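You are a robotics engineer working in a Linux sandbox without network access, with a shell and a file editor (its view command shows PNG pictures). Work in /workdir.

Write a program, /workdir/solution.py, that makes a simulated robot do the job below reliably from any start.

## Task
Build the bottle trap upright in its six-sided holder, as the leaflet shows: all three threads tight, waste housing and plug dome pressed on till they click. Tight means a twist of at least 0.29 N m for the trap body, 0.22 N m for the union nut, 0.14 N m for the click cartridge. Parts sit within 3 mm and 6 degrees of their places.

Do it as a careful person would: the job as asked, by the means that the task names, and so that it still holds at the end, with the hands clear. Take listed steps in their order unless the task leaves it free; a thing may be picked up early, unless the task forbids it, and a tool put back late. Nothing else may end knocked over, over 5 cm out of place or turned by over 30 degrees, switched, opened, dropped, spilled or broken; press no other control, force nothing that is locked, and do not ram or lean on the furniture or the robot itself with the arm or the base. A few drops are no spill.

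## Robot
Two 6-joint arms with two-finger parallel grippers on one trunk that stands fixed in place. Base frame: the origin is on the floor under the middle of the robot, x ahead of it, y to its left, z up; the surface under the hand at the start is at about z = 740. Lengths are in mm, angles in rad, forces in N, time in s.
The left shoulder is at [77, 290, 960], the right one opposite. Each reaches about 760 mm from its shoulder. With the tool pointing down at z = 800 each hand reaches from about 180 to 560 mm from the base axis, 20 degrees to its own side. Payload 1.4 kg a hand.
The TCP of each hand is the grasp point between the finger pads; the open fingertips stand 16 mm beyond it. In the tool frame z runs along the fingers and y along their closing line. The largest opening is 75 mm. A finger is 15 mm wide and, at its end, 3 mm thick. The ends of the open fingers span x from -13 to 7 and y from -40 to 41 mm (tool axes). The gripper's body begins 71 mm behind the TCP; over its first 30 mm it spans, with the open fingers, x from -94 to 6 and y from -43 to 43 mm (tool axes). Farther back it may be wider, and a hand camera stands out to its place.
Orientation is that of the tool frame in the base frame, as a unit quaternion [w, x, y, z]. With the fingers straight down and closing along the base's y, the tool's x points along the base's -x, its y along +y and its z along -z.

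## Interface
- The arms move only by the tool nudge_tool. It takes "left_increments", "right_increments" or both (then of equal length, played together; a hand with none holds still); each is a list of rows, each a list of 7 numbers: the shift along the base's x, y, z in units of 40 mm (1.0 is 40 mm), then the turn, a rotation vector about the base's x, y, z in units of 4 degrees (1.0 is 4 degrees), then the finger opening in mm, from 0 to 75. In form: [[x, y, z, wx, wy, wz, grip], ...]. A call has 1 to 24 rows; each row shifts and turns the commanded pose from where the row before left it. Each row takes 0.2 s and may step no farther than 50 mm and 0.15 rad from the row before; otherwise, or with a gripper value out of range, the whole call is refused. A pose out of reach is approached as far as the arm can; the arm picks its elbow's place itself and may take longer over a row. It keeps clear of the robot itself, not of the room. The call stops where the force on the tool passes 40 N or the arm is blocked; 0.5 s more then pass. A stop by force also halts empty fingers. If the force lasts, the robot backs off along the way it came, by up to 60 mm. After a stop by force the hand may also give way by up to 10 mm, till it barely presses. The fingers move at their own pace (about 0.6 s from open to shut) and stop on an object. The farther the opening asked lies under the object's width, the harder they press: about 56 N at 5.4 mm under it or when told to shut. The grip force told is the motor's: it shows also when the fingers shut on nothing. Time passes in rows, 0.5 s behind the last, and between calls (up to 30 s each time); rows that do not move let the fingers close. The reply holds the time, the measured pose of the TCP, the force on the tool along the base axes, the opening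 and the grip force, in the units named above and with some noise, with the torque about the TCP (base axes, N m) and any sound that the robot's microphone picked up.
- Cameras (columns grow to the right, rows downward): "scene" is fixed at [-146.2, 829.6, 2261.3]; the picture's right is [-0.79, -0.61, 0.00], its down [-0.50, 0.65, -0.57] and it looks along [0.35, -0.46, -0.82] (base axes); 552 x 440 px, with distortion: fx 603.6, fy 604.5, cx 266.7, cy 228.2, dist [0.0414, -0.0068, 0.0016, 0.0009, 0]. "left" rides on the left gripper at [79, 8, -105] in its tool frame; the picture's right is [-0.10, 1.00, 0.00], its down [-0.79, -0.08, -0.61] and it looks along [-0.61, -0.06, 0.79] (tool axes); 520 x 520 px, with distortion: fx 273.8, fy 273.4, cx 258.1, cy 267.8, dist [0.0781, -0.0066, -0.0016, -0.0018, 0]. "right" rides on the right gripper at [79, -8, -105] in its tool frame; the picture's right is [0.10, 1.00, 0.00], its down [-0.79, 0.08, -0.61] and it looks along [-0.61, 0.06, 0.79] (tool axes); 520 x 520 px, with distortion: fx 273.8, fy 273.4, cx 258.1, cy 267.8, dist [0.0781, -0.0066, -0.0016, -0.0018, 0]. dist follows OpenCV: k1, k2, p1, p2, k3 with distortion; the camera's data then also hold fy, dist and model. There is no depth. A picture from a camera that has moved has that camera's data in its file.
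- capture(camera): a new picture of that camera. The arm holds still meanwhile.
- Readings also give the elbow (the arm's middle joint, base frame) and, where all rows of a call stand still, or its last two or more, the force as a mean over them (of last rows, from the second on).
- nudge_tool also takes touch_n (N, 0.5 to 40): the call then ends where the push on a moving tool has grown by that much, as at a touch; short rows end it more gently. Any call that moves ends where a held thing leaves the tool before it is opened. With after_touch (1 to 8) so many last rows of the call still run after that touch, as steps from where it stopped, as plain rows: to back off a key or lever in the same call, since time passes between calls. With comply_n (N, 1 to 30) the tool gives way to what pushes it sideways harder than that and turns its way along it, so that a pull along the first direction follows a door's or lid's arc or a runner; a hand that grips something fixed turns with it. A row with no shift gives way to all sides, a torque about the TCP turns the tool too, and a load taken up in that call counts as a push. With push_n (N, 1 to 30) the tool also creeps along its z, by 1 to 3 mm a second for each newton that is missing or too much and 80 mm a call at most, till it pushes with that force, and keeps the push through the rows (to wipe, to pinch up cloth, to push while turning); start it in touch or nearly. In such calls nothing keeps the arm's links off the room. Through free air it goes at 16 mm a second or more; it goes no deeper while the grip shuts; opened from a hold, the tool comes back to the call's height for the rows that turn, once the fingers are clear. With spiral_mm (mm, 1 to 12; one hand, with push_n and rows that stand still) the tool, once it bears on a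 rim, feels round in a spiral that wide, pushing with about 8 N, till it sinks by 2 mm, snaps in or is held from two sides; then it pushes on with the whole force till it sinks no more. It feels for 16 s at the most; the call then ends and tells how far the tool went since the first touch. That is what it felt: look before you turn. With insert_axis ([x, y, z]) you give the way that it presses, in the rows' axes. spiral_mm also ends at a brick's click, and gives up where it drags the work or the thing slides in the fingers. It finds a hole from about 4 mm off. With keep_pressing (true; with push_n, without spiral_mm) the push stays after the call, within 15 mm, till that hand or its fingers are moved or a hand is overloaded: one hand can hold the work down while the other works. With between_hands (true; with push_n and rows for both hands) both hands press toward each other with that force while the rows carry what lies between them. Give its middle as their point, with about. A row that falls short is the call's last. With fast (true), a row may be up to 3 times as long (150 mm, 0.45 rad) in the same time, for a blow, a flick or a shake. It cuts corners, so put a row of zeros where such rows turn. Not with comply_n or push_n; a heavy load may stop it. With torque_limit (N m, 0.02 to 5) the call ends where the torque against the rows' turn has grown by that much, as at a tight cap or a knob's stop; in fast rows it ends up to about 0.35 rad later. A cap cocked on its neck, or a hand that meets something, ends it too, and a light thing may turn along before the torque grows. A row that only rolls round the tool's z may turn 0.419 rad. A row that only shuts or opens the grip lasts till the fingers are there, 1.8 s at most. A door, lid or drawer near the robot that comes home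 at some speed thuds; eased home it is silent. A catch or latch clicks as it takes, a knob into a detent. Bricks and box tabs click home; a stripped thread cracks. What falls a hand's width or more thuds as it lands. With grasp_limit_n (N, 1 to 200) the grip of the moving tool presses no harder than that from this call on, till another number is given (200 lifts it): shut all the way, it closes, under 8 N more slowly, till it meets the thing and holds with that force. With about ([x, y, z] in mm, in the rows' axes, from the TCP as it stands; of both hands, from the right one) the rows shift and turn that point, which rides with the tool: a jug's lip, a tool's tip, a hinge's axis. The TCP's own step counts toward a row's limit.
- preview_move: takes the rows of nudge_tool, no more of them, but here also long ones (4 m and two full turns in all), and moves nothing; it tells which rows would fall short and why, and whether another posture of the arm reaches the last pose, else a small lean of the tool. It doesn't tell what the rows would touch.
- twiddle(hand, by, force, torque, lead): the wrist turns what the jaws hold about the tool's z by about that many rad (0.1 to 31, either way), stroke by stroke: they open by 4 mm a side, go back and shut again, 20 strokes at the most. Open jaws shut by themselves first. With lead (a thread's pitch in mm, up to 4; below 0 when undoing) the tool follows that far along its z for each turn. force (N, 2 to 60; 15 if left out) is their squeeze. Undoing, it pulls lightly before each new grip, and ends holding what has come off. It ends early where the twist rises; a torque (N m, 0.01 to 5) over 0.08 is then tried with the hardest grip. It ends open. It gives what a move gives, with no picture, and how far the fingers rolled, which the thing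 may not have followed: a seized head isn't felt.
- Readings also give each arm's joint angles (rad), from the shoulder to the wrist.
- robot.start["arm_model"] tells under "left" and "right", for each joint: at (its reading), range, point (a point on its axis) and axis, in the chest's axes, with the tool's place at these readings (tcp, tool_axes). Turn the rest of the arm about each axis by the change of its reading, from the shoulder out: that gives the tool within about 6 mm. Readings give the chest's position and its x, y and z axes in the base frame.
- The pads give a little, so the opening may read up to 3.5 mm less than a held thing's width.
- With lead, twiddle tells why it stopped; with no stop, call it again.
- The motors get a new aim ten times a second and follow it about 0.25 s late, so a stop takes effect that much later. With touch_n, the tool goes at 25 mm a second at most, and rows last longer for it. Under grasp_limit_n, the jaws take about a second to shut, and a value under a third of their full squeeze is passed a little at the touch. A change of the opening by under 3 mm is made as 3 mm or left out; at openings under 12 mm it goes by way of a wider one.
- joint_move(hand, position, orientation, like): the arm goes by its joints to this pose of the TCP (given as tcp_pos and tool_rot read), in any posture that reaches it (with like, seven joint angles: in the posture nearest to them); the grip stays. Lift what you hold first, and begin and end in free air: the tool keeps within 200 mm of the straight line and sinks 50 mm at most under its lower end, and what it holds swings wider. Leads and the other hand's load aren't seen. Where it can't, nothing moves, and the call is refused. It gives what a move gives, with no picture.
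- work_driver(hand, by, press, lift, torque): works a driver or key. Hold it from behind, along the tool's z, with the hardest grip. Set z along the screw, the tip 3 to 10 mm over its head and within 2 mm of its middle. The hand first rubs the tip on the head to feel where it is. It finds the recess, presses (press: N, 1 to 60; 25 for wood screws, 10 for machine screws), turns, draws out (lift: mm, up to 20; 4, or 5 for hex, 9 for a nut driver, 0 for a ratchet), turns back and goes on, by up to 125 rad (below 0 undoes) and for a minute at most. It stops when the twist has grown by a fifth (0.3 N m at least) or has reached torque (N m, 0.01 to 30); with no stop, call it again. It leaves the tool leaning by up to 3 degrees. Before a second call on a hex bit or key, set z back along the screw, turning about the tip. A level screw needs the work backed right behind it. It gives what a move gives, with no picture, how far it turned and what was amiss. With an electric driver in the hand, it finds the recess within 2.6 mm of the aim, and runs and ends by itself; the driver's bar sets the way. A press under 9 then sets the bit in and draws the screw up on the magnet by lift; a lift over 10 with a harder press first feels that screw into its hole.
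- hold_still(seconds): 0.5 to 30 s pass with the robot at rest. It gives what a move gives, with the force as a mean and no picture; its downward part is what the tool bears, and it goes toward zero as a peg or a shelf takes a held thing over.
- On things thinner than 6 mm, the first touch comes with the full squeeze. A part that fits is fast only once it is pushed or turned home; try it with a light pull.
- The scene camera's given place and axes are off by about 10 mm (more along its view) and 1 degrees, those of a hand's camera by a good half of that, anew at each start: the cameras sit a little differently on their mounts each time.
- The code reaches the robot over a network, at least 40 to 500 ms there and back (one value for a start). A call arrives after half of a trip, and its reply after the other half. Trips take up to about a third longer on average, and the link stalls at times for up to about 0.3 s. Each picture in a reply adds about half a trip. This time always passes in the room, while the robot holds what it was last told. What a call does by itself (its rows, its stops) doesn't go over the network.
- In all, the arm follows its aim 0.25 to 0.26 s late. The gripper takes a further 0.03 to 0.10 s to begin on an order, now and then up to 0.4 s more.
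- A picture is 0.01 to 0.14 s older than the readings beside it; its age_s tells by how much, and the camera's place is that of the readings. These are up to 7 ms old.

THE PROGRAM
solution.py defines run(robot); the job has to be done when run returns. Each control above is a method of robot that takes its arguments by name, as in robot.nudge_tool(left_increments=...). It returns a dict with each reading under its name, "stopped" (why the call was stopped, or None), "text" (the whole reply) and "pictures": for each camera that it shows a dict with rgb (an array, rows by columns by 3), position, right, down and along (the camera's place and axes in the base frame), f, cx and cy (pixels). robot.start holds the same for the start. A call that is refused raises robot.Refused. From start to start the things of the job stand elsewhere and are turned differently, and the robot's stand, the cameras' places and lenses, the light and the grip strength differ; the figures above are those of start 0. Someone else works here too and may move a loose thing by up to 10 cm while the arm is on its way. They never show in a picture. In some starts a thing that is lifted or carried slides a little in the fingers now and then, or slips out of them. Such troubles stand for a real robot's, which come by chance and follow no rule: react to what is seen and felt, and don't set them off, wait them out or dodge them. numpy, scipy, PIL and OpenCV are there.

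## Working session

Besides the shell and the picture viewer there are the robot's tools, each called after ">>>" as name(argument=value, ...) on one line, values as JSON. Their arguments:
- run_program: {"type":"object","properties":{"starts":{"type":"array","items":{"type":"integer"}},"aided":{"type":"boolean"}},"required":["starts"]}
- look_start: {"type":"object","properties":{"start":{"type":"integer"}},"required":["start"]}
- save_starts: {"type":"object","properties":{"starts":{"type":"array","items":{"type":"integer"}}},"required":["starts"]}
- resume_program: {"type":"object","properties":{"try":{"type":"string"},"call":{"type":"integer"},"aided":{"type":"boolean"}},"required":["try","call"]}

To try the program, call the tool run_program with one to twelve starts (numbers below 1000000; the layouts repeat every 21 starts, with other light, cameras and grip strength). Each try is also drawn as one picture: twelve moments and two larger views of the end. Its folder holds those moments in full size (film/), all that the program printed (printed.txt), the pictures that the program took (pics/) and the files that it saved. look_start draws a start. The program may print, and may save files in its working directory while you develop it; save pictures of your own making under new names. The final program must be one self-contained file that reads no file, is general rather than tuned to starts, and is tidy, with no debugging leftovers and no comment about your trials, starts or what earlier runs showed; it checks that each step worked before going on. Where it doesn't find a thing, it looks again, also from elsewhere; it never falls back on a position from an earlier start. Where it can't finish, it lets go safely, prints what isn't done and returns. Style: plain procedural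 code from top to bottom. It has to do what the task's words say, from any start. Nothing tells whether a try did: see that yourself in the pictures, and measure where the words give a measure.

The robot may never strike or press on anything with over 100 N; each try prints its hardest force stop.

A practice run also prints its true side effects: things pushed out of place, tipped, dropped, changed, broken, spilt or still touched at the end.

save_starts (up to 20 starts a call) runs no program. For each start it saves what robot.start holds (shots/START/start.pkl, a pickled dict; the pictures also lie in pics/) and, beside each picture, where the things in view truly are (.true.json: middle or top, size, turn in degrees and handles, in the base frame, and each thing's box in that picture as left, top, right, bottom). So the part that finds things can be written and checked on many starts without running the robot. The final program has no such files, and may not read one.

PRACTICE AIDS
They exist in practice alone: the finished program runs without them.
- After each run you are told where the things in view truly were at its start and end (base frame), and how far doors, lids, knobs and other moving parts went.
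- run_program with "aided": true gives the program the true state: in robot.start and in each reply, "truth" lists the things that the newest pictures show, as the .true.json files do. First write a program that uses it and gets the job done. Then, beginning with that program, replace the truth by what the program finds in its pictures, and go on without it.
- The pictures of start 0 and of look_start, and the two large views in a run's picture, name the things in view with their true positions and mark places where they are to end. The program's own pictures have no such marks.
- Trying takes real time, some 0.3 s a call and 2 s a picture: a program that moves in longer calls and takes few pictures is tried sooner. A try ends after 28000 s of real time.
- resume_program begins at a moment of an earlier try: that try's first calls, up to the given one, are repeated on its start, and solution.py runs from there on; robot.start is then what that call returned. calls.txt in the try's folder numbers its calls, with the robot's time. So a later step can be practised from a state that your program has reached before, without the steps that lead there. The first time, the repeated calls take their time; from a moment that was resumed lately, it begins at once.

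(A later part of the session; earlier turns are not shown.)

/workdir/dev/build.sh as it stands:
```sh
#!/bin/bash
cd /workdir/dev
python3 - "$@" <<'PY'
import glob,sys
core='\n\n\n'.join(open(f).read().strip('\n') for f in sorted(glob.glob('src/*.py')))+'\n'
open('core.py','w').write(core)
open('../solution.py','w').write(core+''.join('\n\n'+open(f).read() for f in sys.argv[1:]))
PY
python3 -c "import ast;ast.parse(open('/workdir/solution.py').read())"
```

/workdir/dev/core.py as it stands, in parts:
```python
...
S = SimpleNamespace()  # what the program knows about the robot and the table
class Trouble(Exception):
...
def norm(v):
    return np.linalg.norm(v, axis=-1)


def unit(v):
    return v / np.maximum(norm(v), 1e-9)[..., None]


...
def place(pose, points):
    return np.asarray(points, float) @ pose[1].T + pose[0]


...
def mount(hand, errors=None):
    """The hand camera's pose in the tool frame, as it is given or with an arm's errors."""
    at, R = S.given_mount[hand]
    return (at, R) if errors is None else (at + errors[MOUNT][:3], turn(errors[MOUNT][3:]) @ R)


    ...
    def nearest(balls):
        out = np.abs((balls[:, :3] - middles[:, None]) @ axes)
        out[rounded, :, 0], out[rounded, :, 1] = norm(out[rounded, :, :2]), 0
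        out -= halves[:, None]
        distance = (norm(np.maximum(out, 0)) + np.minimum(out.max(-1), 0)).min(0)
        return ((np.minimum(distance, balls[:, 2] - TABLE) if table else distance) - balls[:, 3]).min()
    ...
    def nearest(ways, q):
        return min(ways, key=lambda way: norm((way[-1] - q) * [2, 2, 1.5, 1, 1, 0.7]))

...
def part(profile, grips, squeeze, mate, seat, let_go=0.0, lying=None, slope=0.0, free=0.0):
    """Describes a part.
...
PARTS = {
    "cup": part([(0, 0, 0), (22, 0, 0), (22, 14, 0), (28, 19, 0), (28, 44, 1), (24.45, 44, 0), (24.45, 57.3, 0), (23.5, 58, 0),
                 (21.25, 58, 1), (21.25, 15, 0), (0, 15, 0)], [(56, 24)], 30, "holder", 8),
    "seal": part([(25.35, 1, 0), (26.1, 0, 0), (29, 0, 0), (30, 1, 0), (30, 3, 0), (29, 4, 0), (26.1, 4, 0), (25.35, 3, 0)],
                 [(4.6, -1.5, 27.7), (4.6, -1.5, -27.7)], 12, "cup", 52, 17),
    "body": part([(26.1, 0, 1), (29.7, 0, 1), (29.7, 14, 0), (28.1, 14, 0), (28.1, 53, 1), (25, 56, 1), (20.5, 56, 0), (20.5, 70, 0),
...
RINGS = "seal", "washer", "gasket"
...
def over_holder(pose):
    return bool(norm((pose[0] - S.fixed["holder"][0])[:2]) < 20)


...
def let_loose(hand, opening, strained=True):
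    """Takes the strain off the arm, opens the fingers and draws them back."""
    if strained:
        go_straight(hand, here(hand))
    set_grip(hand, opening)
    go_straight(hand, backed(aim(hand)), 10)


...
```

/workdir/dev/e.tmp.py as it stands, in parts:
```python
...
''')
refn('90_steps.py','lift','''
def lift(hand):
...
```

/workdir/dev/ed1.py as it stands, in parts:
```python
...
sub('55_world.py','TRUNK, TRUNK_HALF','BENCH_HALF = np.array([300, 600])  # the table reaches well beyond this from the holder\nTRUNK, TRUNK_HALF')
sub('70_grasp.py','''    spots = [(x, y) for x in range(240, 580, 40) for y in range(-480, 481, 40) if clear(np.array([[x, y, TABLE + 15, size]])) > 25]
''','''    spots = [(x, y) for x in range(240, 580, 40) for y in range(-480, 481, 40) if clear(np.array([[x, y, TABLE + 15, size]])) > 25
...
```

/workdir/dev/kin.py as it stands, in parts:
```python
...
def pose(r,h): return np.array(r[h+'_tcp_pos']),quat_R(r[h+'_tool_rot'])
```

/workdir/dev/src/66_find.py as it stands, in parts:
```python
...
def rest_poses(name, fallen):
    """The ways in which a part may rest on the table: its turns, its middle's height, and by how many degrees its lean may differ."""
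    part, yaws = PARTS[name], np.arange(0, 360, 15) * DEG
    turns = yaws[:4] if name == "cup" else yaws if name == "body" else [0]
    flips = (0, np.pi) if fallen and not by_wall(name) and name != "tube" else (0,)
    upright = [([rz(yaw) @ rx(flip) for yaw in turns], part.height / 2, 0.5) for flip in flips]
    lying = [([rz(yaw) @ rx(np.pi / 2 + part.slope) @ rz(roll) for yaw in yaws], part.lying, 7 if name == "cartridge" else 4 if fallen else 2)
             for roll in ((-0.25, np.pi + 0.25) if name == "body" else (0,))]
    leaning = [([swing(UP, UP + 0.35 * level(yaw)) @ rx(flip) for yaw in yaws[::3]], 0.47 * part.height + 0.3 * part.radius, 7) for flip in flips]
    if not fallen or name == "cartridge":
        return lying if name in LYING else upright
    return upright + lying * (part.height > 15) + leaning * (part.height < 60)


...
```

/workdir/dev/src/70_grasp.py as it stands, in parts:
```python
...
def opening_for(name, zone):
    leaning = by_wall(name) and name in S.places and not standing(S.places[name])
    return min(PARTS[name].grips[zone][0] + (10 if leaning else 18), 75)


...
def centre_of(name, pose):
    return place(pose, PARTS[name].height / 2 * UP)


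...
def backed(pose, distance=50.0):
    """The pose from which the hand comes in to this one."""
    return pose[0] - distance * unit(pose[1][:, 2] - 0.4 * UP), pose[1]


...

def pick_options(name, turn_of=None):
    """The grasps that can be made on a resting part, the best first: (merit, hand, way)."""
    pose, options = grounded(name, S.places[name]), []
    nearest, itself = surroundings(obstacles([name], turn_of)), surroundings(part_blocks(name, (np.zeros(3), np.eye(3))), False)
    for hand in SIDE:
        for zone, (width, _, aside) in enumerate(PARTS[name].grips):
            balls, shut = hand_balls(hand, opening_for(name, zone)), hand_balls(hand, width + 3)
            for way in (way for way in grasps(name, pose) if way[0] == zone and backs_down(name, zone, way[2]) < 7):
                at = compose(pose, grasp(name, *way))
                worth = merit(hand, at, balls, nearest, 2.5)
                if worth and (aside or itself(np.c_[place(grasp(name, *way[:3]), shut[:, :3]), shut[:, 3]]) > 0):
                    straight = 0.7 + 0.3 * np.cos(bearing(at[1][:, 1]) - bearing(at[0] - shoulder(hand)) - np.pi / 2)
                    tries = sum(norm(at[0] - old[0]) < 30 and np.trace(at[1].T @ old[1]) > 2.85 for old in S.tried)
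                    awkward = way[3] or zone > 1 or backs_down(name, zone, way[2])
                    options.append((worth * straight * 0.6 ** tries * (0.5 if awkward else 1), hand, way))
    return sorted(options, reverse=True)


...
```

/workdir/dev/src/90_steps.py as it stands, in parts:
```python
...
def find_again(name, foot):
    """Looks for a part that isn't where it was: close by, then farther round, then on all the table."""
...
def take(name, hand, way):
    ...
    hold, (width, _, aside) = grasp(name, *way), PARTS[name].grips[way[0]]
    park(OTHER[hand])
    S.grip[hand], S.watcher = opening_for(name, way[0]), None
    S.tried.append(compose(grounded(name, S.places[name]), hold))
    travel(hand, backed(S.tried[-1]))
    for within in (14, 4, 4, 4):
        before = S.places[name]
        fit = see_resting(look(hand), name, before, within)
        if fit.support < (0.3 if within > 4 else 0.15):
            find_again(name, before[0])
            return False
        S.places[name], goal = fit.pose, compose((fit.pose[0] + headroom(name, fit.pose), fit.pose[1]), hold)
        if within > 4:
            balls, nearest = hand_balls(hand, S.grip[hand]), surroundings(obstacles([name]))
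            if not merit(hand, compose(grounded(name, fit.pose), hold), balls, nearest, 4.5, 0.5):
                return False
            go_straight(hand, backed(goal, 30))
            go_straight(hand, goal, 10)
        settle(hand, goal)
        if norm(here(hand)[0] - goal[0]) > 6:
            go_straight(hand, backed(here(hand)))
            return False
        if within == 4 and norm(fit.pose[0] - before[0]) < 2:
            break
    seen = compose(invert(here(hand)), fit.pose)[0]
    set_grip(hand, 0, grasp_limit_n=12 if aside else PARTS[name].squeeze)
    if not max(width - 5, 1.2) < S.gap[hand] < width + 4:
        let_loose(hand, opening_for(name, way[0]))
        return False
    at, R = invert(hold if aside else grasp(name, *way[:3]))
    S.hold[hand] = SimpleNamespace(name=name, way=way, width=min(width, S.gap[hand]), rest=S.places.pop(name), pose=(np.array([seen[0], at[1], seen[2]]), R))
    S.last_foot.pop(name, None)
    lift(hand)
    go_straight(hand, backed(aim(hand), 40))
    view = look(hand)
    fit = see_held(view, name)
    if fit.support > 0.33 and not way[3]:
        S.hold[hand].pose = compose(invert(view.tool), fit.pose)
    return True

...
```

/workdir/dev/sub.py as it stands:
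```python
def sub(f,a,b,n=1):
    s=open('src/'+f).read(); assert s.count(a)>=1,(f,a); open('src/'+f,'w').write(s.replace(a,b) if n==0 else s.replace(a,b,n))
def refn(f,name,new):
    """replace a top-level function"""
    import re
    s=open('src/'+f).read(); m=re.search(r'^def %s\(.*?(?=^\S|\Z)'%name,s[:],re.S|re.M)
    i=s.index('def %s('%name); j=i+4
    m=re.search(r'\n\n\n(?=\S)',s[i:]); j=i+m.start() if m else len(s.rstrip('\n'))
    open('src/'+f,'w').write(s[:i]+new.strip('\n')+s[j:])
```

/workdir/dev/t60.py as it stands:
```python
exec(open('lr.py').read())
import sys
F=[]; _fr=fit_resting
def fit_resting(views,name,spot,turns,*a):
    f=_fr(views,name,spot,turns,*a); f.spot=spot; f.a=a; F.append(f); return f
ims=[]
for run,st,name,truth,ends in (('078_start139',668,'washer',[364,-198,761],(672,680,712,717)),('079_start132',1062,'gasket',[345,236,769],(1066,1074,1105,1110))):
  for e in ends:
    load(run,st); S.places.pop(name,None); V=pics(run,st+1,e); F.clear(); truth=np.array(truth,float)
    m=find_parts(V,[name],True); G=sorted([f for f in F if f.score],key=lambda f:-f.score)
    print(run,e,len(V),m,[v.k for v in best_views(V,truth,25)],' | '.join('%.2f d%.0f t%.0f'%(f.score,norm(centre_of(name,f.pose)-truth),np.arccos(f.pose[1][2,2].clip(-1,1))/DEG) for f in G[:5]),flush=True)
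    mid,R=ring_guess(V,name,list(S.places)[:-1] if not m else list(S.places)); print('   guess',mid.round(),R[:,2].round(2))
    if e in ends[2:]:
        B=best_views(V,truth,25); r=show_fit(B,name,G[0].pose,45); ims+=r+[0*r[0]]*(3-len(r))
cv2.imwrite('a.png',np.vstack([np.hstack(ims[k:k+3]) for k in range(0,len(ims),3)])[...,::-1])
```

View /workdir/dev/a.png

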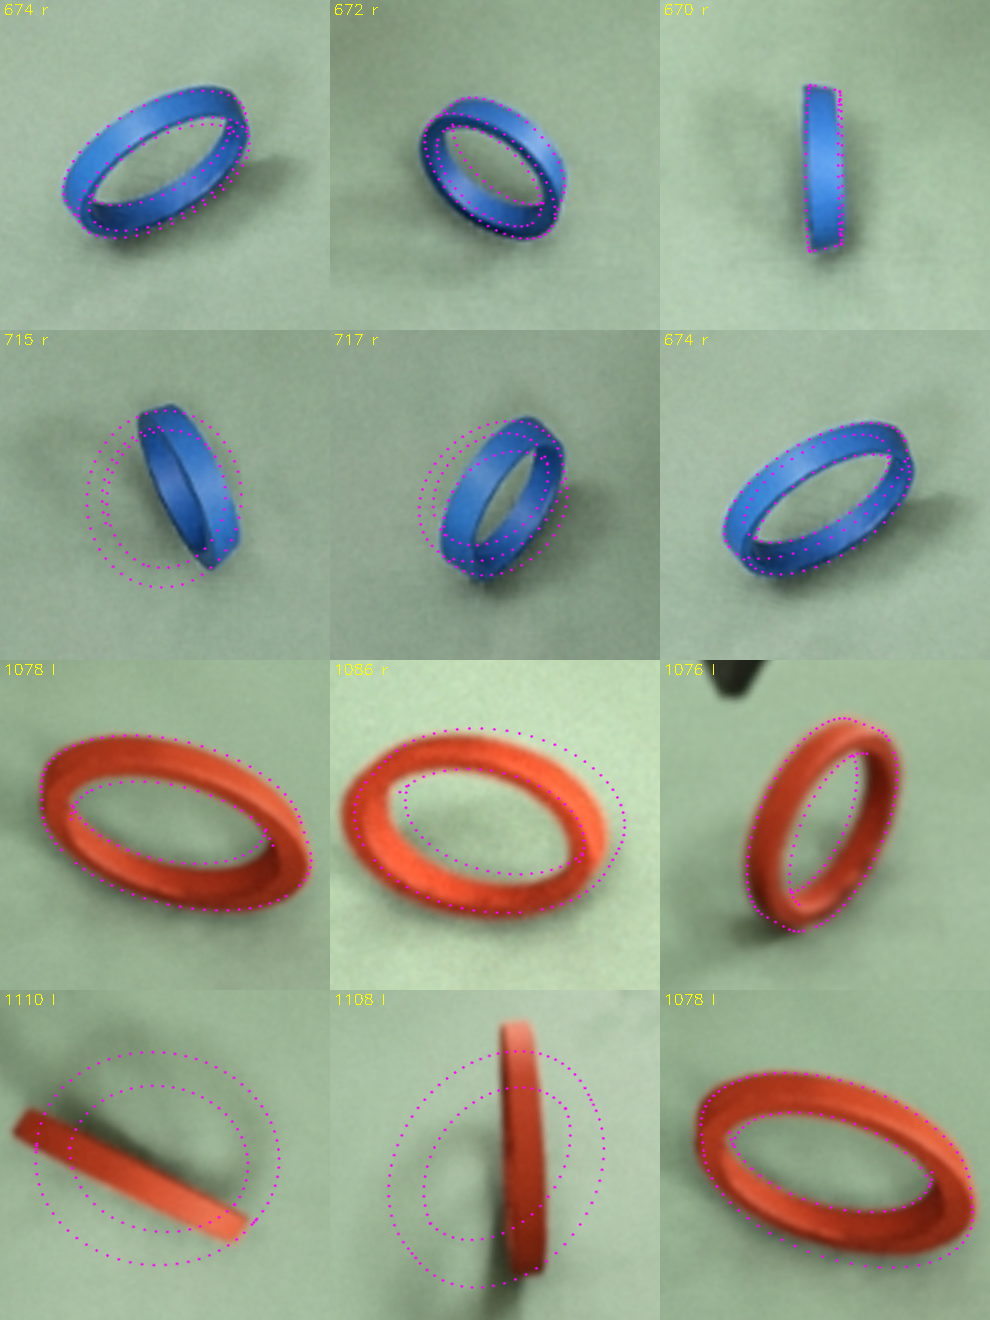

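```bash
cd /workdir/dev; export OMP_NUM_THREADS=1; cat > e.py <<'EOF'
exec(open('sub.py').read())
sub('66_find.py',"return upright + lying * (part.height > 15) + leaning * (part.height < 60)","return upright + lying + leaning * (part.height < 60)")
EOF
python3 e.py; ./build.sh xlog.py; time python3 t60.py
```

```text
078_start139 672 2 [] [672, 670] 0.87 d1 t90 | 0.87 d1 t90 | 0.26 d21 t180 | 0.26 d21 t180 | 0.25 d8 t159
   guess [ 351. -188.  781.] [-0.13 -0.47  0.87]
078_start139 680 6 [] [674, 672, 670] 0.81 d1 t90 | 0.29 d6 t21 | 0.16 d9 t158 | 0.15 d16 t0 | 0.11 d16 t180
   guess [ 368. -216.  748.] [0.23 0.54 0.81]
078_start139 712 22 [] [674, 672, 670] 0.81 d1 t90 | 0.56 d1 t92 | 0.43 d1 t90 | 0.29 d6 t21 | 0.18 d15 t0
   guess [ 363. -198.  761.] [ 0.34 -0.94  0.04]
078_start139 717 24 [] [715, 717, 674] 0.70 d1 t90 | 0.70 d1 t90 | 0.26 d7 t21 | 0.26 d7 t21 | 0.17 d14 t158
   guess [ 368. -216.  749.] [0.27 0.59 0.76]
079_start132 1066 2 ['gasket'] [1066] 
   guess [ 535. -286.  925.] [ 0.41 -0.9   0.14]
079_start132 1074 6 ['gasket'] [1074] 0.06 d48 t67
   guess [323. 279. 758.] [ 0.54 -0.75  0.39]
079_start132 1105 21 [] [1078, 1086, 1076] 0.46 d3 t91 | 0.45 d3 t91 | 0.43 d2 t90 | 0.24 d7 t22 | 0.23 d7 t22
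   guess [345. 236. 768.] [-0.98 -0.18  0.04]
079_start132 1110 24 [] [1110, 1108, 1078] 0.64 d3 t87 | 0.64 d3 t87 | 0.14 d12 t20 | 0.14 d12 t20 | 0.06 d34 t26
   guess [365. 249. 747.] [ 0.13 -0.42  0.9 ]
real	2m10.862s
user	2m1.735s
sys	0m10.934s
```

```bash
cd /workdir/dev; cat src/55_world.py src/65_survey.py; sed -n 80,209p src/75_handle.py
```

```text
# ---------------------------------------------------------------- what stands on the table

# Blocks (middle, half size, turn) that make up the holder and the rack.
FIXED_BLOCKS = {"holder": [([0, 0, 3], [50, 70, 3.5], 0)] + [([0, 0, 10], [20.9, 36.1, 9], k * np.pi / 3) for k in range(3)],
                "rack": [([0, 0, 3], [40, 120, 3.5], 0), ([0, 17.5, 10], [12, 93, 4], 0), ([0, -102, 14], [13, 13, 13], 0)]}
LEAFLET_LEAN, LEAFLET_HALF = 0.35, 210.0
BENCH_HALF = np.array([300, 600])  # the table reaches well beyond this from the holder
TRUNK, TRUNK_HALF = np.array([0, 0, 830.0]), np.array([160, 430, 30.0])  # the slab that carries the arms


def part_blocks(name, pose):
    """Cylinders that cover a part."""
    blocks = []
    for piece in shifted(PARTS[name].pieces, pose):
        for (r0, z0, _), (r1, z1, _) in zip(piece.profile, np.roll(piece.profile, -1, 0)):
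            if z1 > z0 + 1.5:
                blocks.append(((place(piece.pose, [0, 0, (z0 + z1) / 2]), piece.pose[1]), [max(r0, r1)] * 2 + [(z1 - z0) / 2], True))
    return blocks


def fixed_blocks(name):
    return [(compose(S.fixed[name], (middle, rz(yaw))), half, False) for middle, half, yaw in FIXED_BLOCKS[name]]


def seat_pose(name, yaw=0.0, above=0.0):
    return compose(S.fixed["holder"], ([0, 0, PARTS[name].seat + above], rz(yaw)))


def parts_before(name):
    return list(PARTS)[:list(PARTS).index(name)]


def obstacles(but=(), turn_of=None):
    """Blocks that cover everything the arms could hit, but for the named things: now, or when a part's turn has come."""
    blocks = [((TRUNK, np.eye(3)), TRUNK_HALF + 13, False)] + [((shoulder(hand) - 35 * UP, np.eye(3)), [70, 70, 85], True) for hand in SIDE]
    if S.unseen:
        blocks.append(((np.array([0, 0, TABLE]), np.eye(3)), [1000, 1000, PARTS["tube"].height], False))
    for name, pose in S.fixed.items():
        if name == "leaflet" and name not in but:
            blocks.append((compose(pose, ([57, 0, 130], ry(LEAFLET_LEAN))), [10, 215, 145] + S.leaflet_doubt, False))
        elif name not in but:
            blocks += fixed_blocks(name)
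    for name, pose in S.places.items():
        if name not in but:
            due = turn_of and name in parts_before(turn_of) and name not in S.built
            blocks += part_blocks(name, seat_pose(name, OUTLET) if due else pose)
    return blocks


def part_balls(name, pose):
    """Balls that roughly cover a part."""
    balls = []
    for (middle, axes), (radius, _, half), _ in part_blocks(name, pose):
        size = min(radius, max(half, 4))
        rim = [(radius - size) * level(a) for a in np.arange(8) * np.pi / 4]
        balls += [[*(middle + axes @ (at + [0, 0, z])), size] for at in rim for z in {size - half, 0, half - size} if z == 0 or half > size]
    return np.array(balls)
# ---------------------------------------------------------------- finding the parts

def view_of(target, distance, earlier=()):
    """Takes a picture of a spot on the table, from a side from which the earlier ones don't show it."""
    under = TRUNK_HALF[:2] + 60 - [target[0], abs(target[1])]
    if under.min() > 0:
        target = target + ([under[0], 0, 0] if under[0] < under[1] else [0, under[1] * np.sign(target[1]), 0])
    sights = [unit(target - view.pose[0]) for view in earlier if norm(target - view.pose[0]) < 1.5 * distance and in_sight(view, pixels(view, [target]))[0]]
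    choices = []
    for hand in (hand for hand in SIDE if target[1] * SIDE[hand] > -150):
        room = room_for(hand)
        for aside in np.arange(-75, 76, 15) * DEG:
            for tilt, farther in ((-15, 1), (0, 1), (12, 1), (24, 1), (36, 1), (0, 1.25), (24, 1.25), (36, 1.25), (36, 1.6), (48, 1.6), (48, 2.1)):
                pose = viewpoint(hand, target, tool(bearing(target - shoulder(hand)) + aside, tilt * DEG), farther * distance, (0, -0.45))
                if slack(hand, pose) > 0.1 and room(pose) > 30:
                    eye = place(pose, mount(hand)[0])
                    novelty = min([norm(unit(target - eye) - seen) for seen in sights] + [0.6]) + unscreened(eye, target + 10 * UP)
                    choices.append((2 * novelty - farther - 0.1 * abs(aside) - 0.01 * abs(tilt - 24) - norm(target - shoulder(hand)) / 2000, hand, pose))
    if not choices:
        raise Trouble("a spot on the table can't be looked at")
    _, hand, pose = max(choices, key=lambda choice: choice[0])
    S.grip[hand] = 75.0
    travel(hand, pose)
    return look(hand)


def look_round(earlier=()):
    """Pictures of all the table round the holder, of each spot from two new sides."""
    views = []
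    for y in (400, 135, -135, -400):
        for x in (-160, -160, 140, 140):
            views.append(view_of(place(S.fixed["holder"], [x, y, 0]), 320, [*earlier, *views]))
            learn_from(views[-1])
    return views
    top = place(firm[-1][1], top_of(firm[-1][0]) * UP)

    def outline(eye):
        curves = []
        for name, at in firm[-4:]:
            points, tangents = part_outline(name, screens(name, others), at, spacing=2 if name == "cartridge" else 4)(place(invert(at), eye + top))
            curves.append((place(at, points) - top, tangents @ at[1].T))
        return [np.vstack(c) for c in zip(*curves)]

    lean = [0.8 if braced else 0.4] * 3
    fit = locate([view], outline, [(top, np.eye(3))], spread_in(np.eye(3), [3] * 3, lean))
    if fit.support < 0.5:
        wide = locate([view], outline, [(top, np.eye(3))], spread_in(np.eye(3), [10, 10, 4], lean))
        fit = wide if wide.support > fit.support + 0.07 else fit
    view.registered = fit.support > 0.35 and fit.count > 20
    shift = (top - fit.pose[0]) * view.registered
    view.pose, view.tool = (view.pose[0] + shift, view.pose[1]), (view.tool[0] + shift, view.tool[1])
    return shift


def see_in_tower(views, name, guesses, anchor, others, spread):
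    """Finds a part at the tower; the spread is that of the point at the height anchor on its axis."""
    outline = part_outline(name, screens(name, others), guesses[0], anchor)
    fit = locate(views, outline, [(place(pose, anchor * UP), pose[1]) for pose in guesses], spread)
    fit.point, fit.pose = fit.pose[0], (place(fit.pose, -anchor * UP), fit.pose[1])
    return fit


def upright_spread(name, shift, lean):
    return spread_in(np.eye(3), [shift] * 3, [lean, lean, 3 if name in ("holder", "cup", "body") else 0.01])


def watch(hand, target, worker):
    """Takes a hand to where its camera sees a target from the side of the other hand, which goes through the worker poses."""
    other = OTHER[hand]
    its_balls = np.vstack([arm_balls(other, pose, hand_balls(other, 75)) for pose in worker])
    its_sight = bearing(target - place(worker[0], mount(other)[0]))
    nearest, balls, choices = surroundings(obstacles()), hand_balls(hand, S.gap[hand]), []
    for heading in np.arange(0, 360, 10) * DEG:
        for distance, tilt in ((190, 52), (220, 52), (220, 64), (260, 52), (260, 64), (320, 52), (320, 64), (400, 52)):
            pose = viewpoint(hand, target, tool(heading, tilt * DEG), distance, (0, -0.3))
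            if slack(hand, pose) > 0.08:
                own = arm_balls(hand, pose, balls)
                sight = np.linspace(place(pose, mount(hand)[0]), target, 12)[:-3]
                if apart(own, its_balls) > 45 and nearest(own) > 20 and apart(np.c_[sight, 0 * sight[:, 0]], its_balls) > 10:
                    unbarred = 0.4 + (nearest(np.c_[sight - np.linspace(0, 30, 9)[:, None] * UP, 0 * sight[:, 0]]) > 3)
                    choices.append((abs(np.sin(heading - its_sight)) * unbarred / distance * min(slack(hand, pose), 0.35) ** 0.5, pose))
    for _, pose in sorted(choices, key=lambda choice: -choice[0])[:3]:
        if find_way(hand, inverse(hand, S.command[hand], True), motor_joints(hand, pose)):
            travel(hand, pose)
            S.watcher = hand
            return
    park(hand)


def look_at_tower(hand, others):
    """Pictures of the tower from a hand and from the other one, if it watches, and how the first had to be corrected."""
    views = [look(hand)]
    if S.watcher == OTHER[hand]:
        views.append(look(S.watcher))
        hide_hand(views[1], hand, S.fixed["holder"][0])
    shifts = [register(view, others) for view in views]
    return [view for view in views if view.registered or view.hand == hand], shifts[0]


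def see_over_mate(views, name, pose, mate):
    """Finds the held part at the tower. It may have slid in the fingers or have swung far; the strainer may be the wrong way up."""
    spread, fits = spread_in(views[0].tool[1], [5, 2, 5], [1, 3, 1]), []
    for angles in [(0, -5, 5), (-13, 13, -20, 20, -27, 27)] + [(180, 170, 190)] * (name == "strainer"):
        fits.append(see_in_tower(views, name, slid_guesses(pose, views[0].tool, angles), 0, [mate], spread))
        if fits[0].support > 0.45:
            break
    return max(fits, key=lambda fit: fit.support + 0.07 * (fit is fits[0]))


def line_up(name, hand, yaw, hover, within, looks):
    """Steers the held part, by what the cameras show, till it hovers over the one that it goes on.

    Gives the tool's pose at which the part's foot would be level with that one's top, and true over it.
    """
    mate = PARTS[name].mate
    base, carried = dict(tower())[mate], None
    for trial in range(looks):
        pose = compose(here(hand), carried or S.hold[hand].pose)
        views, shift = look_at_tower(hand, [(name, pose)])
        pose = pose if carried else (pose[0] + shift, pose[1])
        anchor, *doubt = PLAY_IN_TOWER[mate] if mate in PLAY_IN_TOWER and not carried else (top_of(mate), 0.8, 0.5)
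        lower = see_in_tower(views, mate, [base], anchor, [(name, pose)], upright_spread(mate, *doubt))
        lower.point = place(lower.pose, top_of(mate) * UP)
        if carried:
            upper = see_in_tower(views, name, [pose], 0, [(mate, lower.pose)], upright_spread(name, 1.2, 0.7))
        else:
            upper = see_over_mate(views, name, pose, (mate, lower.pose))
        if min(lower.support, upper.support) < 0.22:
            raise Trouble(f"the {name} doesn't show over the {mate}")
        if upside_down(upper.pose):
            held, flip = S.hold[hand], compose(invert(pose), upper.pose)
            held.pose, held.rest = compose(held.pose, flip), compose(held.rest, flip)
            raise Trouble(f"the {name} is upside down")
        if upper.support > 0.5 and views[0].registered:
            S.hold[hand].pose = compose(invert(views[0].tool), upper.pose)
        base, carried = lower.pose, compose(invert(here(hand)), upper.pose)
        R = swing(upper.pose[1][:, 2], base[1][:, 2] if mate == "tube" else UP) @ upper.pose[1]
        R = {"cup": base[1] @ rz(yaw), "body": seat_pose(name, yaw)[1]}.get(name, R)
        goal, axis = compose((lower.point, R), invert(carried)), R[:, 2]
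        hover = max(hover, 1.5 - place(invert(carried), FINGER[2:5])[:, 2].min() * by_wall(name))
        miss = (upper.point - lower.point - hover * axis) @ R
        if trial == looks - 1 or trial and norm(miss[:2]) < within and abs(miss[2]) < 0.3 * hover + 0.5:
            break
        above = goal[0] + (hover if trial else max(hover + 2, 9)) * axis, goal[1]
        steer(hand, above)
        settle(hand, above, (within, within, 1.5))
        if norm(here(hand)[0] - above[0]) > 7:
            raise Trouble(f"the {name} meets something over the {mate}")
    return goal, axis


def lower(hand, start, axis, depth, free=0.0):
    """Lowers the tool along an axis, steering it for the first free mm; gives how far it got."""
    done, sag = 0.0, (aim(hand)[0] - here(hand)[0]) @ axis
    top = aim(hand)[0] @ axis + (start[0] - here(hand)[0]) @ axis
    while done < depth + 2.5:
        at, R = aim(hand)
        miss = start[0] - here(hand)[0]
        aside = 0.6 * (miss - (miss @ axis) * axis) * (done <= free)
        done += 5 if free + 6 < done < depth - 8 or done < free - 8 else 2.5
        reply = follow(hand, [(at + aside + (top - done - at @ axis) * axis, R)])
        if (here(hand)[0] - aim(hand)[0]) @ axis + sag > 3.8 or reply[hand + "_contact_force"] @ axis > 15 or reply["stopped"]:
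            break
    return (start[0] - here(hand)[0]) @ axis
```

```bash
cd /workdir/dev; cat src/30_move.py; cat r1.py
```

```text
# ---------------------------------------------------------------- keeping clear of things

# Balls (x, y, z, radius) that cover a shut finger and the rest of the hand, in the tool frame.
FINGER_BALLS = np.array([[4.5, 1.5, 13.5, 2], [-3, 1.5, 13.5, 2], [4, 2.3, 6, 2.6], [-10, 2, 6, 2.4], [4, 2.8, -3, 3], [-18, 2.8, -3, 3],
                         [3, 4, -12, 4], [-11, 4, -12, 4], [-25, 4, -12, 4], [1, 7, -26, 7], [-17, 7, -26, 7], [-36, 7, -26, 7],
                         [-2, 11, -42, 10], [-26, 11, -42, 10], [-46, 10, -30, 10], [-60, 13, -40, 15],
                         [-5, 13, -60, 13], [-36, 13, -60, 13], [-62, 13, -60, 13], [-82, 13, -66, 16]])
HAND_BALLS = np.array([[x, y, -82, 16] for x in (-9, -44, -80) for y in (-30, 0, 30)]
                      + [[-44, 0, -115, 36], [-44, 0, -160, 38], [-44, 0, -200, 40], [-80, 0, -102, 15]]
                      + [[10, 0, -124, 10], [35, 0, -122, 10], [60, 0, -120, 10]])


def hand_balls(hand, gap, spare=0.0):
    """Balls that cover a hand, with some room to spare round all but the fingers."""
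    cameras = [[*(lens - 14 * axes[:, 2]), 17] for lens, axes in (mount(hand), mount(hand, S.errors[hand]))]
    fingers = [(FINGER_BALLS + [0, gap / 2, 0, 0]) * [1, side, 1, 1] for side in (1, -1)]
    return np.vstack(fingers + [np.vstack([HAND_BALLS, cameras]) + [0, 0, 0, spare]])


def arm_balls(hand, pose, balls):
    """Balls that ride with the tool, put into the base frame, and those of the forearm and of the motor that stands out from the wrist."""
    _, elbow, forearm, wrist = links(hand, inverse(hand, pose, loose=True))[0]
    outward = unit(np.cross(np.cross(UP, wrist - shoulder(hand)), forearm - wrist))
    own = [[*at, 40] for at in np.linspace(elbow, forearm, 5)] + [[*(wrist + 63 * outward), 44]]
    return np.vstack([np.c_[place(pose, balls[:, :3]), balls[:, 3]], own])


def surroundings(blocks, table=True):
    """A function that tells how near some balls come to the table or to blocks (pose, half size, rounded or not)."""
    middles, axes = np.array([b[0][0] for b in blocks], float), np.array([b[0][1] for b in blocks])
    halves, rounded = np.array([b[1] for b in blocks], float), np.array([b[2] for b in blocks])

    def nearest(balls):
        out = np.abs((balls[:, :3] - middles[:, None]) @ axes)
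        out[rounded, :, 0], out[rounded, :, 1] = norm(out[rounded, :, :2]), 0
        out -= halves[:, None]
        distance = (norm(np.maximum(out, 0)) + np.minimum(out.max(-1), 0)).min(0)
        return ((np.minimum(distance, balls[:, 2] - TABLE) if table else distance) - balls[:, 3]).min()
    return nearest


def apart(balls, others):
    return (cdist(balls[:, :3], others[:, :3]) - others[:, 3] - balls[:, 3:]).min()


def room_for(hand):
    """A function that tells how near the arm, with what it holds, comes to anything at a pose of its tool."""
    other = OTHER[hand]
    its_balls = arm_balls(other, aim(other), hand_balls(other, S.grip[other]))
    own = hand_balls(hand, S.gap[hand])
    if hand in S.hold:
        own = np.vstack([own, part_balls(S.hold[hand].name, S.hold[hand].pose)])
    nearest = surroundings(obstacles())

    def room(pose):
        balls = arm_balls(hand, pose, own)
        return min(nearest(balls), apart(balls, its_balls) - 15)
    return room


# ---------------------------------------------------------------- moving

def read_pose(reply, hand):
    w, x, y, z = reply[hand + "_tool_rot"]
    return np.array(reply[hand + "_tcp_pos"], float), Rotation.from_quat([x, y, z, w]).as_matrix()


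def with_backlash(hand, read):
    """A read pose, turned by what the first joint's link trails its motor."""
    R = rz(S.trail[hand])
    return shoulder(hand) + R @ (read[0] - shoulder(hand)), R @ read[1]


def note(reply):
    S.reply = reply
    for hand in SIDE:
        read = read_pose(reply, hand)
        motor = bearing(place(read, -WRIST_TO_TCP) - shoulder(hand))
        S.trail[hand] = np.clip(S.trail[hand] + S.motor.get(hand, motor) - motor, -BACKLASH, BACKLASH)
        S.motor[hand], S.read[hand], S.gap[hand] = motor, with_backlash(hand, read), reply[hand + "_finger_gap"]
    return reply


def here(hand):
    return true_pose(hand, S.read[hand])


def aim(hand):
    return true_pose(hand, S.command[hand])


def send(hand, path, make_room=True, **options):
    """Plays a path of motor poses with the grip that is set; gives the last reply. An idle hand that bars the way is parked."""
    for first in range(0, len(path), 24):
        rows = []
        for pose in path[first:first + 24]:
            before = S.command[hand]
            rows.append([*((pose[0] - before[0]) / 40), *(turn_vector(pose[1] @ before[1].T) / (4 * DEG)), S.grip[hand]])
            S.command[hand] = pose
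        reply = note(S.robot.nudge_tool(**{hand + "_increments": np.array(rows).tolist()}, **options))
        ended = reply["stopped"] or "out of reach" in reply["text"]
        if ended:
            S.command[hand] = S.read[hand]
        if hand in S.hold and (S.gap[hand] < 0.3 * S.hold[hand].width or "left the tool" in reply["text"]):
            S.lost_at, S.grip[hand] = place(here(hand), S.hold[hand].pose[0]), 75.0
            raise Trouble(f"the {S.hold.pop(hand).name} slipped out of the fingers")
        if "other arm" in reply["text"] and make_room and S.grip[OTHER[hand]]:
            park(OTHER[hand], False)
            rest = path[np.argmin([norm(pose[0] - S.read[hand][0]) + 100 * norm(turn_vector(pose[1] @ S.read[hand][1].T)) for pose in path]):]
            return send(hand, line_steps(S.command[hand], rest[0], 5) + rest[1:], False, **options)
        if ended:
            break
    return reply


def joint_steps(hand, start, goal, step=35.0):
    """Motor angles along the way from one posture to another, a row apart."""
    probe = [forward(hand, start + (goal - start) * u) for u in np.linspace(0, 1, 7)]
    length = 6 * max(max(norm(b[0] - a[0]) / step, norm(turn_vector(b[1] @ a[1].T)) / 0.125)
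                     for a, b in zip(probe, probe[1:]))
    return np.linspace(start, goal, int(length) + 2)[1:]


def line_steps(start, goal, step):
    """Poses along the straight way from one pose to another."""
    shift, turning = goal[0] - start[0], turn_vector(goal[1] @ start[1].T)
    rows = int(max(norm(shift) / step, norm(turning) / 0.1)) + 1
    return [(start[0] + shift * k / rows, turn(turning * k / rows) @ start[1]) for k in range(1, rows + 1)]


def follow(hand, poses, **options):
    return send(hand, [forward(hand, motor_joints(hand, pose)) for pose in poses], **options)


def go_straight(hand, pose, step=15.0, **options):
    return follow(hand, line_steps(aim(hand), pose, step), **options)


def shift_by(hand, shift, step=15.0, **options):
    at, R = aim(hand)
    return go_straight(hand, (at + shift, R), step, **options)


def set_grip(hand, opening, **options):
    S.grip[hand] = float(np.clip(opening, 0, 75))
    return send(hand, [S.command[hand]], **options)


def find_way(hand, start, goal):
    """Postures that lead from one to another clear of everything, or None. Trees of ways grow from both ends till they meet."""
    room_at = room_for(hand)

    def room(q):
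        return room_at(real_pose(hand, q, S.errors[hand]))

    def free(a, b):
        return all(room(q) + 2 > min(25, *(there + 0.3 * norm(forward(hand, q)[0] - at) for there, at in ends))
                   for q in joint_steps(hand, a, b, 20)[::-1])

    def nearest(ways, q):
        return min(ways, key=lambda way: norm((way[-1] - q) * [2, 2, 1.5, 1, 1, 0.7]))

    def cut_short(way):
        ahead = next(k for k in range(len(way) - 1, 0, -1) if k == 1 or free(way[0], way[k]))
        return [way[ahead]] + (cut_short(way[ahead:]) if ahead < len(way) - 1 else [])

    ends = [(room(q), forward(hand, q)[0]) for q in (start, goal)]
    if ends[1][0] < 0:
        return None
    if free(start, goal):
        return [goal]
    random, trees = np.random.default_rng(len(S.tried)), ([[start]], [[goal]])
    for k in range(900):
        spread = random.uniform(0.1, 0.4 + k / 400)
        toward = start + random.random() * (goal - start) + spread * (0.6 * random.normal(size=6) + [0, -0.8, 0, 0, 0, 0])
        way = nearest(trees[k % 2], toward)
        stop = np.clip(way[-1] + (toward - way[-1]) * random.uniform(0.2, 1), JOINT_LOW + 0.1, JOINT_HIGH - 0.1)
        if free(way[-1], stop):
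            trees[k % 2].append(way + [stop])
            first, last = nearest(trees[0], stop), nearest(trees[1], stop)
            if free(first[-1], last[-1]):
                return cut_short(first + last[::-1])
    return None


def travel(hand, pose, make_room=True):
    """Takes the hand to a pose by a way that is clear; the other hand makes room if it has to."""
    if S.grip[hand] and abs(S.grip[hand] - S.gap[hand]) > 5:
        set_grip(hand, S.grip[hand])
    for _ in range(3):
        q = inverse(hand, S.command[hand], loose=True)
        way = find_way(hand, q, motor_joints(hand, pose))
        if way is None and make_room:
            park(OTHER[hand], False)
            way = find_way(hand, q, motor_joints(hand, pose))
        if way is None:
            raise Trouble(f"no clear way for the {hand} hand")
        path = [forward(hand, step) for a, b in zip([q, *way], way) for step in joint_steps(hand, a, b)]
        if send(hand, path, make_room)["stopped"]:
            break
        miss = norm(here(hand)[0] - pose[0])
        if miss > 4.5:
            S.command[hand] = S.read[hand]
        if miss < 30:
            return go_straight(hand, pose) if miss > 4.5 else S.reply
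    raise Trouble(f"the {hand} hand was stopped on its way")


def park(hand, make_room=True):
    pose = np.array([215, 470 * SIDE[hand], 1010.0]), tool(0.8 * SIDE[hand], 0.3)
    if S.watcher == hand:
        S.watcher = None
    if norm(aim(hand)[0] - pose[0]) > 25:
        travel(hand, pose, make_room)
CASES=[('077_start132',1062),('077_start139',668)]
def main(robot):
    def miss(c):
        r=pickle.load(open('/workdir/runs/%s/state_%d.pkl'%c,'rb'))[0]['reply']
        return sum(norm(np.subtract(r[h+'_tcp_pos'],robot.start[h+'_tcp_pos'])) for h in SIDE)
    more=restore(robot,*min(CASES,key=miss))
    persist(1,build_in,loose_parts()[0])
def run(robot): guarded(main,robot)
```

```bash
cd /workdir/dev; export OMP_NUM_THREADS=1; cat > e.py <<'EOF'
exec(open('sub.py').read())
sub('70_grasp.py','''def pick_options(name, turn_of=None):''','''def sight_line(hand, pose, name):
    """Points between a resting part and the camera of a hand at a pose, as balls."""
    middle, eye = centre_of(name, S.places[name]), place(pose, mount(hand)[0])
    return np.c_[np.linspace(middle + (PARTS[name].radius + 10) * unit(eye - middle), eye, 12), np.zeros(12)]


def pick_options(name, turn_of=None):''')
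sub('70_grasp.py','''                    options.append((worth * straight * 0.6 ** tries * (0.5 if awkward else 1), hand, way))''',
'''                    shown = np.interp(nearest(sight_line(hand, backed(at), name)), [-4, 4], [0.4, 1])
                    options.append((worth * straight * shown * 0.6 ** tries * (0.5 if awkward else 1), hand, way))''')
sub('90_steps.py','''        if fit.support < (0.3 if within > 4 else 0.15):
''','''        moved = norm(fit.pose[0] - before[0])
        if fit.support < (np.interp(moved, [2, 4], [0.23, 0.45 if name in RINGS else 0.3]) if within > 4 else 0.15):
''')
sub('90_steps.py','''        if within == 4 and norm(fit.pose[0] - before[0]) < 2:''','''        if within == 4 and moved < 2:''')
sub('90_steps.py','''        let_loose(hand, opening_for(name, way[0]))
        return False
''','''        let_loose(hand, opening_for(name, way[0]))
        if not over_holder(fit.pose):
            find_again(name, fit.pose[0])
        return False
''')
EOF
python3 e.py; sed -i 's/persist(1,build_in/persist(4,build_in/' r1.py; ./build.sh xlog.py r1.py; python3 undef.py | grep -v "unused local"; for r in 131 132 133 134 135 136 137 138 139 140 141 142; do ./sm.sh 077_start$r | cut -c1-250; done; grep -n "=====" ../runs/077_start140/log.txt | tail -20
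```

```text
unused globals {'run'}
077_start131 | 87 CUP TR@108 | 108 CUP FIND@108 L s.69 | 160 SEAL s.59 s.60 | 202 BODY mv:body L L s.75 741deg s.65 | 334 TUBE TR@362 | 362 TUBE FIND@362 mv:tube L L s.68 | 482 WASHER L s.68 | 541 NUT !563 TR@563 | 563 NUT FIND@563 mv:nut FIND@573 mi
077_start132 | 86 CUP TR@99 | 99 CUP FIND@99 mv:cup l8 mv:cup l11 l6 L s.59 | 287 SEAL TR@302 | 302 SEAL FIND@302 s.32 s.32 | 373 BODY mv:body l10 L s.54 735deg s.43 | 522 TUBE !548 TR@548 | 548 TUBE FIND@548 mv:tube L L s.52 | 647 WASHER L s.65 | 72
077_start133 | 86 CUP L s.75 | 137 SEAL !159 TR@159 | 159 SEAL FIND@159 s.57 s.57 | 207 BODY mv:body l7 mv:body l6 TR@299 | 299 BODY FIND@299 !367 TR@367 | 367 BODY FIND@367 !390 TR@390 | 390 BODY FIND@390 mv:body l10 L s.60 740deg s.63 | 535 TUBE L 
077_start134 | 88 CUP TR@112 | 112 CUP FIND@112 mv:cup l11 L s.70 | 218 SEAL !237 TR@237 | 237 SEAL FIND@237 s.56 s.58 | 288 BODY mv:body l11 !334 TR@334 | 334 BODY FIND@334 mv:body TR@342 | 342 BODY FIND@342 mv:body TR@350 | 350 BODY FIND@350 mv:bod
077_start135 | 117 CUP mv:cartridge l8 TR@174 | 174 CUP FIND@174 L s.75 | 233 SEAL s.51 s.48 | 272 BODY mv:body l11 mv:body l6 L s.69 747deg s.58 | 454 TUBE L s.55 | 501 WASHER L s.74 | 562 NUT L s.71 736deg s.65 | 687 HOUSING L click s.65 | 754 GASK
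077_start136 | 86 CUP L s.83 | 147 SEAL s.51 s.50 | 182 BODY mv:body l8 L s.72 743deg s.64 | 313 TUBE TR@336 | 336 TUBE FIND@336 mv:tube l9 L s.63 | 448 WASHER TR@473 | 473 WASHER FIND@473 L s.65 | 537 NUT l61 L s.71 736deg s.69 | 699 HOUSING !715 TR
077_start137 | 87 CUP L s.73 | 137 SEAL s.47 s.47 | 185 BODY mv:body !207 TR@207 | 207 BODY FIND@207 L s.54 743deg s.69 | 318 TUBE L s.58 | 373 WASHER L s.69 | 432 NUT l61 L s.66 736deg s.66 | 600 HOUSING L click s.62 | 664 GASKET !683 TR@683 | 683 G
077_start138 | 87 CUP mv:cartridge L !141 TR@141 | 141 CUP FIND@141 mv:cup TR@150 | 150 CUP FIND@150 mv:cup l7 mv:cup l8 L s.70 | 280 SEAL !300 TR@300 | 300 SEAL FIND@300 s.61 s.60 | 374 BODY mv:body l10 L s.65 740deg s.51 | 524 TUBE L s.66 | 587 WAS
077_start139 | 85 CUP mv:body !115 TR@115 | 115 CUP FIND@115 TR@141 | 141 CUP FIND@141 mv:cup l10 mv:cup l5 L s.75 | 300 SEAL s.53 s.54 | 351 BODY L s.68 736deg s.56 | 489 TUBE L s.75 | 547 WASHER !561 TR@561 | 561 WASHER FIND@561 mv:washer l10 FIND@
077_start140 | 86 CUP L s.78 | 138 SEAL !162 TR@162 | 162 SEAL FIND@162 s.69 s.70 | 212 BODY mv:body l10 mv:body L L s.69 743deg s.69 | 382 TUBE !400 TR@400 | 400 TUBE FIND@400 L s.63 | 464 WASHER !489 TR@489 | 489 WASHER FIND@489 miss@524 miss@558 m
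077_start141 | 86 CUP L s.66 | 129 SEAL TR@145 | 145 SEAL FIND@145 s.56 s.57 | 190 BODY mv:body L L s.69 733deg s.81 | 318 TUBE L s.59 | 372 WASHER L s.72 | 423 NUT L s.66 733deg s.69 | 538 HOUSING L click s.67 | 611 GASKET s.66 s.67 | 662 STRAINER L
077_start142 | 87 CUP !115 TR@115 | 115 CUP FIND@115 mv:cup l10 mv:cup l7 L s.80 | 253 SEAL TR@268 | 268 SEAL FIND@268 s.58 s.59 | 314 BODY mv:body l10 mv:body l8 TR@398 | 398 BODY FIND@398 L s.65 734deg s.66 | 515 TUBE L s.63 | 583 WASHER L s.69 | 6
370: 880   ===== put_in housing left t1177 cpu197
395: 927   ===== check_seat housing left t1219 cpu201
400: 929  ===== build_in gasket t1219 cpu202
407: 952   ===== put_in gasket right t1246 cpu203
421: 965   ===== flatten_ring gasket right t1263 cpu206
426: 967   ===== check_seat gasket right t1263 cpu208
431: 969  ===== build_in strainer t1263 cpu209
439: 991   ===== put_in strainer right t1289 cpu210
454:1015   ===== check_seat strainer right t1316 cpu214
459:1017  ===== build_in cartridge t1316 cpu215
467:1038   ===== put_in cartridge right t1342 cpu217
471:1039  ===== build_in cartridge t1345 cpu217
477:1047   ===== shift_part cartridge t1358 cpu221
492:1100   ===== put_in cartridge right t1416 cpu230
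507:1137   ===== check_seat cartridge right t1454 cpu233
512:1139  ===== tighten cartridge t1454 cpu234
569:1267   ===== check_seat cartridge left t1707 cpu237
573:1268  ===== build_in dome t1707 cpu237
580:1285   ===== put_in dome left t1729 cpu238
597:1327   ===== check_seat dome left t1768 cpu241
```

```bash
cd /workdir/dev; ./sm.sh 077_start131 | cut -c150-900; echo; ./sm.sh 077_start140 | cut -c200-500; ls ../runs/077_start131/*.pkl | xargs -n1 basename | tr '\n' ' '; sed -i "1s/.*/CASES=[('077_start132',1062),('077_start139',668),('077_start140',489),('077_start131',563)]/" r1.py; ./build.sh xlog.py r1.py
```

```text
@362 mv:tube L L s.68 | 482 WASHER L s.68 | 541 NUT !563 TR@563 | 563 NUT FIND@563 mv:nut FIND@573 miss@584 mv:nut FIND@586 miss@597 mv:nut FIND@599 miss@610 mv:nut l10 FIND@640 L s.67 735deg s.73 | 772 HOUSING L click s.65 | 841 GASKET s.59 s.60 | 883 STRAINER TR@896 | 896 STRAINER FIND@896 mv:strainer L FIND@943 L s.68 | 1001 CARTRIDGE mv:cartridge L L s.72 1467deg s.65 | 1210 DOME !1231 TR@1231 | 1231 DOME FIND@1231 mv:dome l8 FIND@1274 L click s.59 | END 1348 cpu465

89 TR@489 | 489 WASHER FIND@489 miss@524 miss@558 mv:washer miss@593 miss@615 FIND@620 miss@633 L s.77 | 695 NUT !719 TR@719 | 719 NUT FIND@719 L s.76 735deg s.76 | 860 HOUSING L click s.64 | 929 GASKET s.55 s.56 | 969 STRAINER L s.63 | 1017 CARTRIDGE !1039 TR@1039 | 1039 CARTRIDGE FIND@1039 mv:cartr
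rec.pkl state_1001.pkl state_1052.pkl state_107.pkl state_108.pkl state_1081.pkl state_1083.pkl state_1209.pkl state_1210.pkl state_1230.pkl state_1231.pkl state_1241.pkl state_1302.pkl state_134.pkl state_1343.pkl state_158.pkl state_160.pkl state_178.pkl state_198.pkl state_200.pkl state_202.pkl state_252.pkl state_280.pkl state_282.pkl state_333.pkl state_334.pkl state_361.pkl state_362.pkl state_382.pkl state_440.pkl state_480.pkl state_482.pkl state_503.pkl state_539.pkl state_541.pkl state_562.pkl state_563.pkl state_571.pkl state_584.pkl state_597.pkl state_610.pkl state_668.pkl state_712.pkl state_714.pkl state_771.pkl state_772.pkl state_793.pkl state_839.pkl state_841.pkl state_855.pkl state_87.pkl state_879.pkl state_881.pkl state_883.pkl state_895.pkl state_896.pkl state_904.pkl state_966.pkl state_999.pkl 
```

>>> resume_program(try="077_start139", call=668, aided=true)

```text
start 139: the program ran to its end; ended at 1324 s after 67 calls; force stops 0; side effects: none; picture: runs/080_start139/film.png
truly, at the start (base frame, mm): trap cup middle [456.0, -204.0, 769.0], turned -33.0 degrees; cup seal middle [515.0, -317.0, 756.0], turned -90.0 degrees; dip tube middle [527.0, 190.0, 790.0], turned -65.0 degrees; cone washer middle [515.0, -385.0, 758.0], turned -90.0 degrees; basin gasket middle [468.0, -11.0, 744.0], turned 20.0 degrees; waste strainer middle [399.0, -449.0, 751.0], turned 21.0 degrees; trap body middle [615.0, -6.0, 766.0], turned -22.0 degrees; union nut middle [430.0, 257.0, 752.0], turned -60.0 degrees; waste housing middle [435.0, 155.0, 764.0], turned 42.0 degrees; click cartridge middle [314.0, -336.0, 751.0], turned 84.0 degrees; plug dome middle [672.0, -327.0, 751.0], turned 174.0 degrees
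truly, at the end (base frame, mm): trap cup middle [570.0, -150.0, 777.0], turned -31.0 degrees; cup seal middle [570.0, -151.0, 794.0], turned -22.0 degrees; dip tube middle [571.0, -150.0, 874.0], turned -92.0 degrees; cone washer middle [571.0, -150.0, 872.0], turned 126.0 degrees; basin gasket middle [468.0, -11.0, 744.0], turned 20.0 degrees; waste strainer middle [399.0, -449.0, 751.0], turned 21.0 degrees; trap body middle [570.0, -159.0, 832.0], turned -90.0 degrees; union nut middle [430.0, 257.0, 752.0], turned -60.0 degrees; waste housing middle [435.0, 155.0, 764.0], turned 42.0 degrees; click cartridge middle [314.0, -336.0, 751.0], turned 84.0 degrees; plug dome middle [672.0, -327.0, 751.0], turned 174.0 degrees; leaflet middle [818.0, -38.0, 873.0], turned -76.0 degrees
```

>>> resume_program(try="077_start132", call=1062, aided=true)

```text
start 132: the program ran to its end; ended at 2078 s after 72 calls; force stops 0; side effects: none; picture: runs/081_start132/film.png
truly, at the start (base frame, mm): trap cup middle [423.0, 323.0, 769.0], turned 143.0 degrees; cup seal middle [465.0, -217.0, 756.0], turned -90.0 degrees; dip tube middle [541.0, 202.0, 790.0], turned -17.0 degrees; cone washer middle [465.0, -285.0, 758.0], turned -90.0 degrees; basin gasket middle [306.0, -375.0, 744.0], turned -24.0 degrees; waste strainer middle [486.0, -496.0, 751.0], turned 85.0 degrees; trap body middle [622.0, 280.0, 766.0], turned -111.0 degrees; union nut middle [398.0, -103.0, 752.0], turned -11.0 degrees; waste housing middle [501.0, 125.0, 764.0], turned 10.0 degrees; click cartridge middle [552.0, -179.0, 751.0], turned 142.0 degrees; plug dome middle [656.0, -409.0, 751.0], turned 177.0 degrees
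truly, at the end (base frame, mm): trap cup middle [520.0, -50.0, 777.0], turned -93.0 degrees; dip tube middle [520.0, -50.0, 874.0], turned -124.0 degrees; basin gasket middle [345.0, 236.0, 769.0], turned -83.0 degrees; waste strainer middle [486.0, -496.0, 751.0], turned 85.0 degrees; trap body middle [520.0, -59.0, 832.0], turned -92.0 degrees; union nut middle [520.0, -50.0, 868.0], turned 118.0 degrees; waste housing middle [520.0, -50.0, 933.0], turned -8.0 degrees; click cartridge middle [541.0, -194.0, 751.0], turned -128.0 degrees; plug dome middle [656.0, -409.0, 751.0], turned 177.0 degrees; leaflet middle [798.0, -45.0, 873.0], turned -93.0 degrees
the gasket is out of reach: trying again
the gasket is out of reach: trying again
the gasket is out of reach: trying again
^^^^^^^^^^^^^^^^^^^^^^^^
  File "solution.py", line 2296, in persist
    return step(*name)
  File "solution.py", line 2369, in g
    try: r=f(*a,**k)
           ~^^^^^^^^
  File "solution.py", line 2247, in build_in
    hand, yaw = fetch(name)
                ~~~~~^^^^^^
  File "solution.py", line 2145, in fetch
    shifts += shift_part(name)
              ~~~~~~~~~~^^^^^^
  File "solution.py", line 2369, in g
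    try: r=f(*a,**k)
           ~^^^^^^^^
  File "solution.py", line 2129, in shift_part
    raise Trouble(f"the {name} is out of reach")
<run_path>.Trouble: the gasket is out of reach
```

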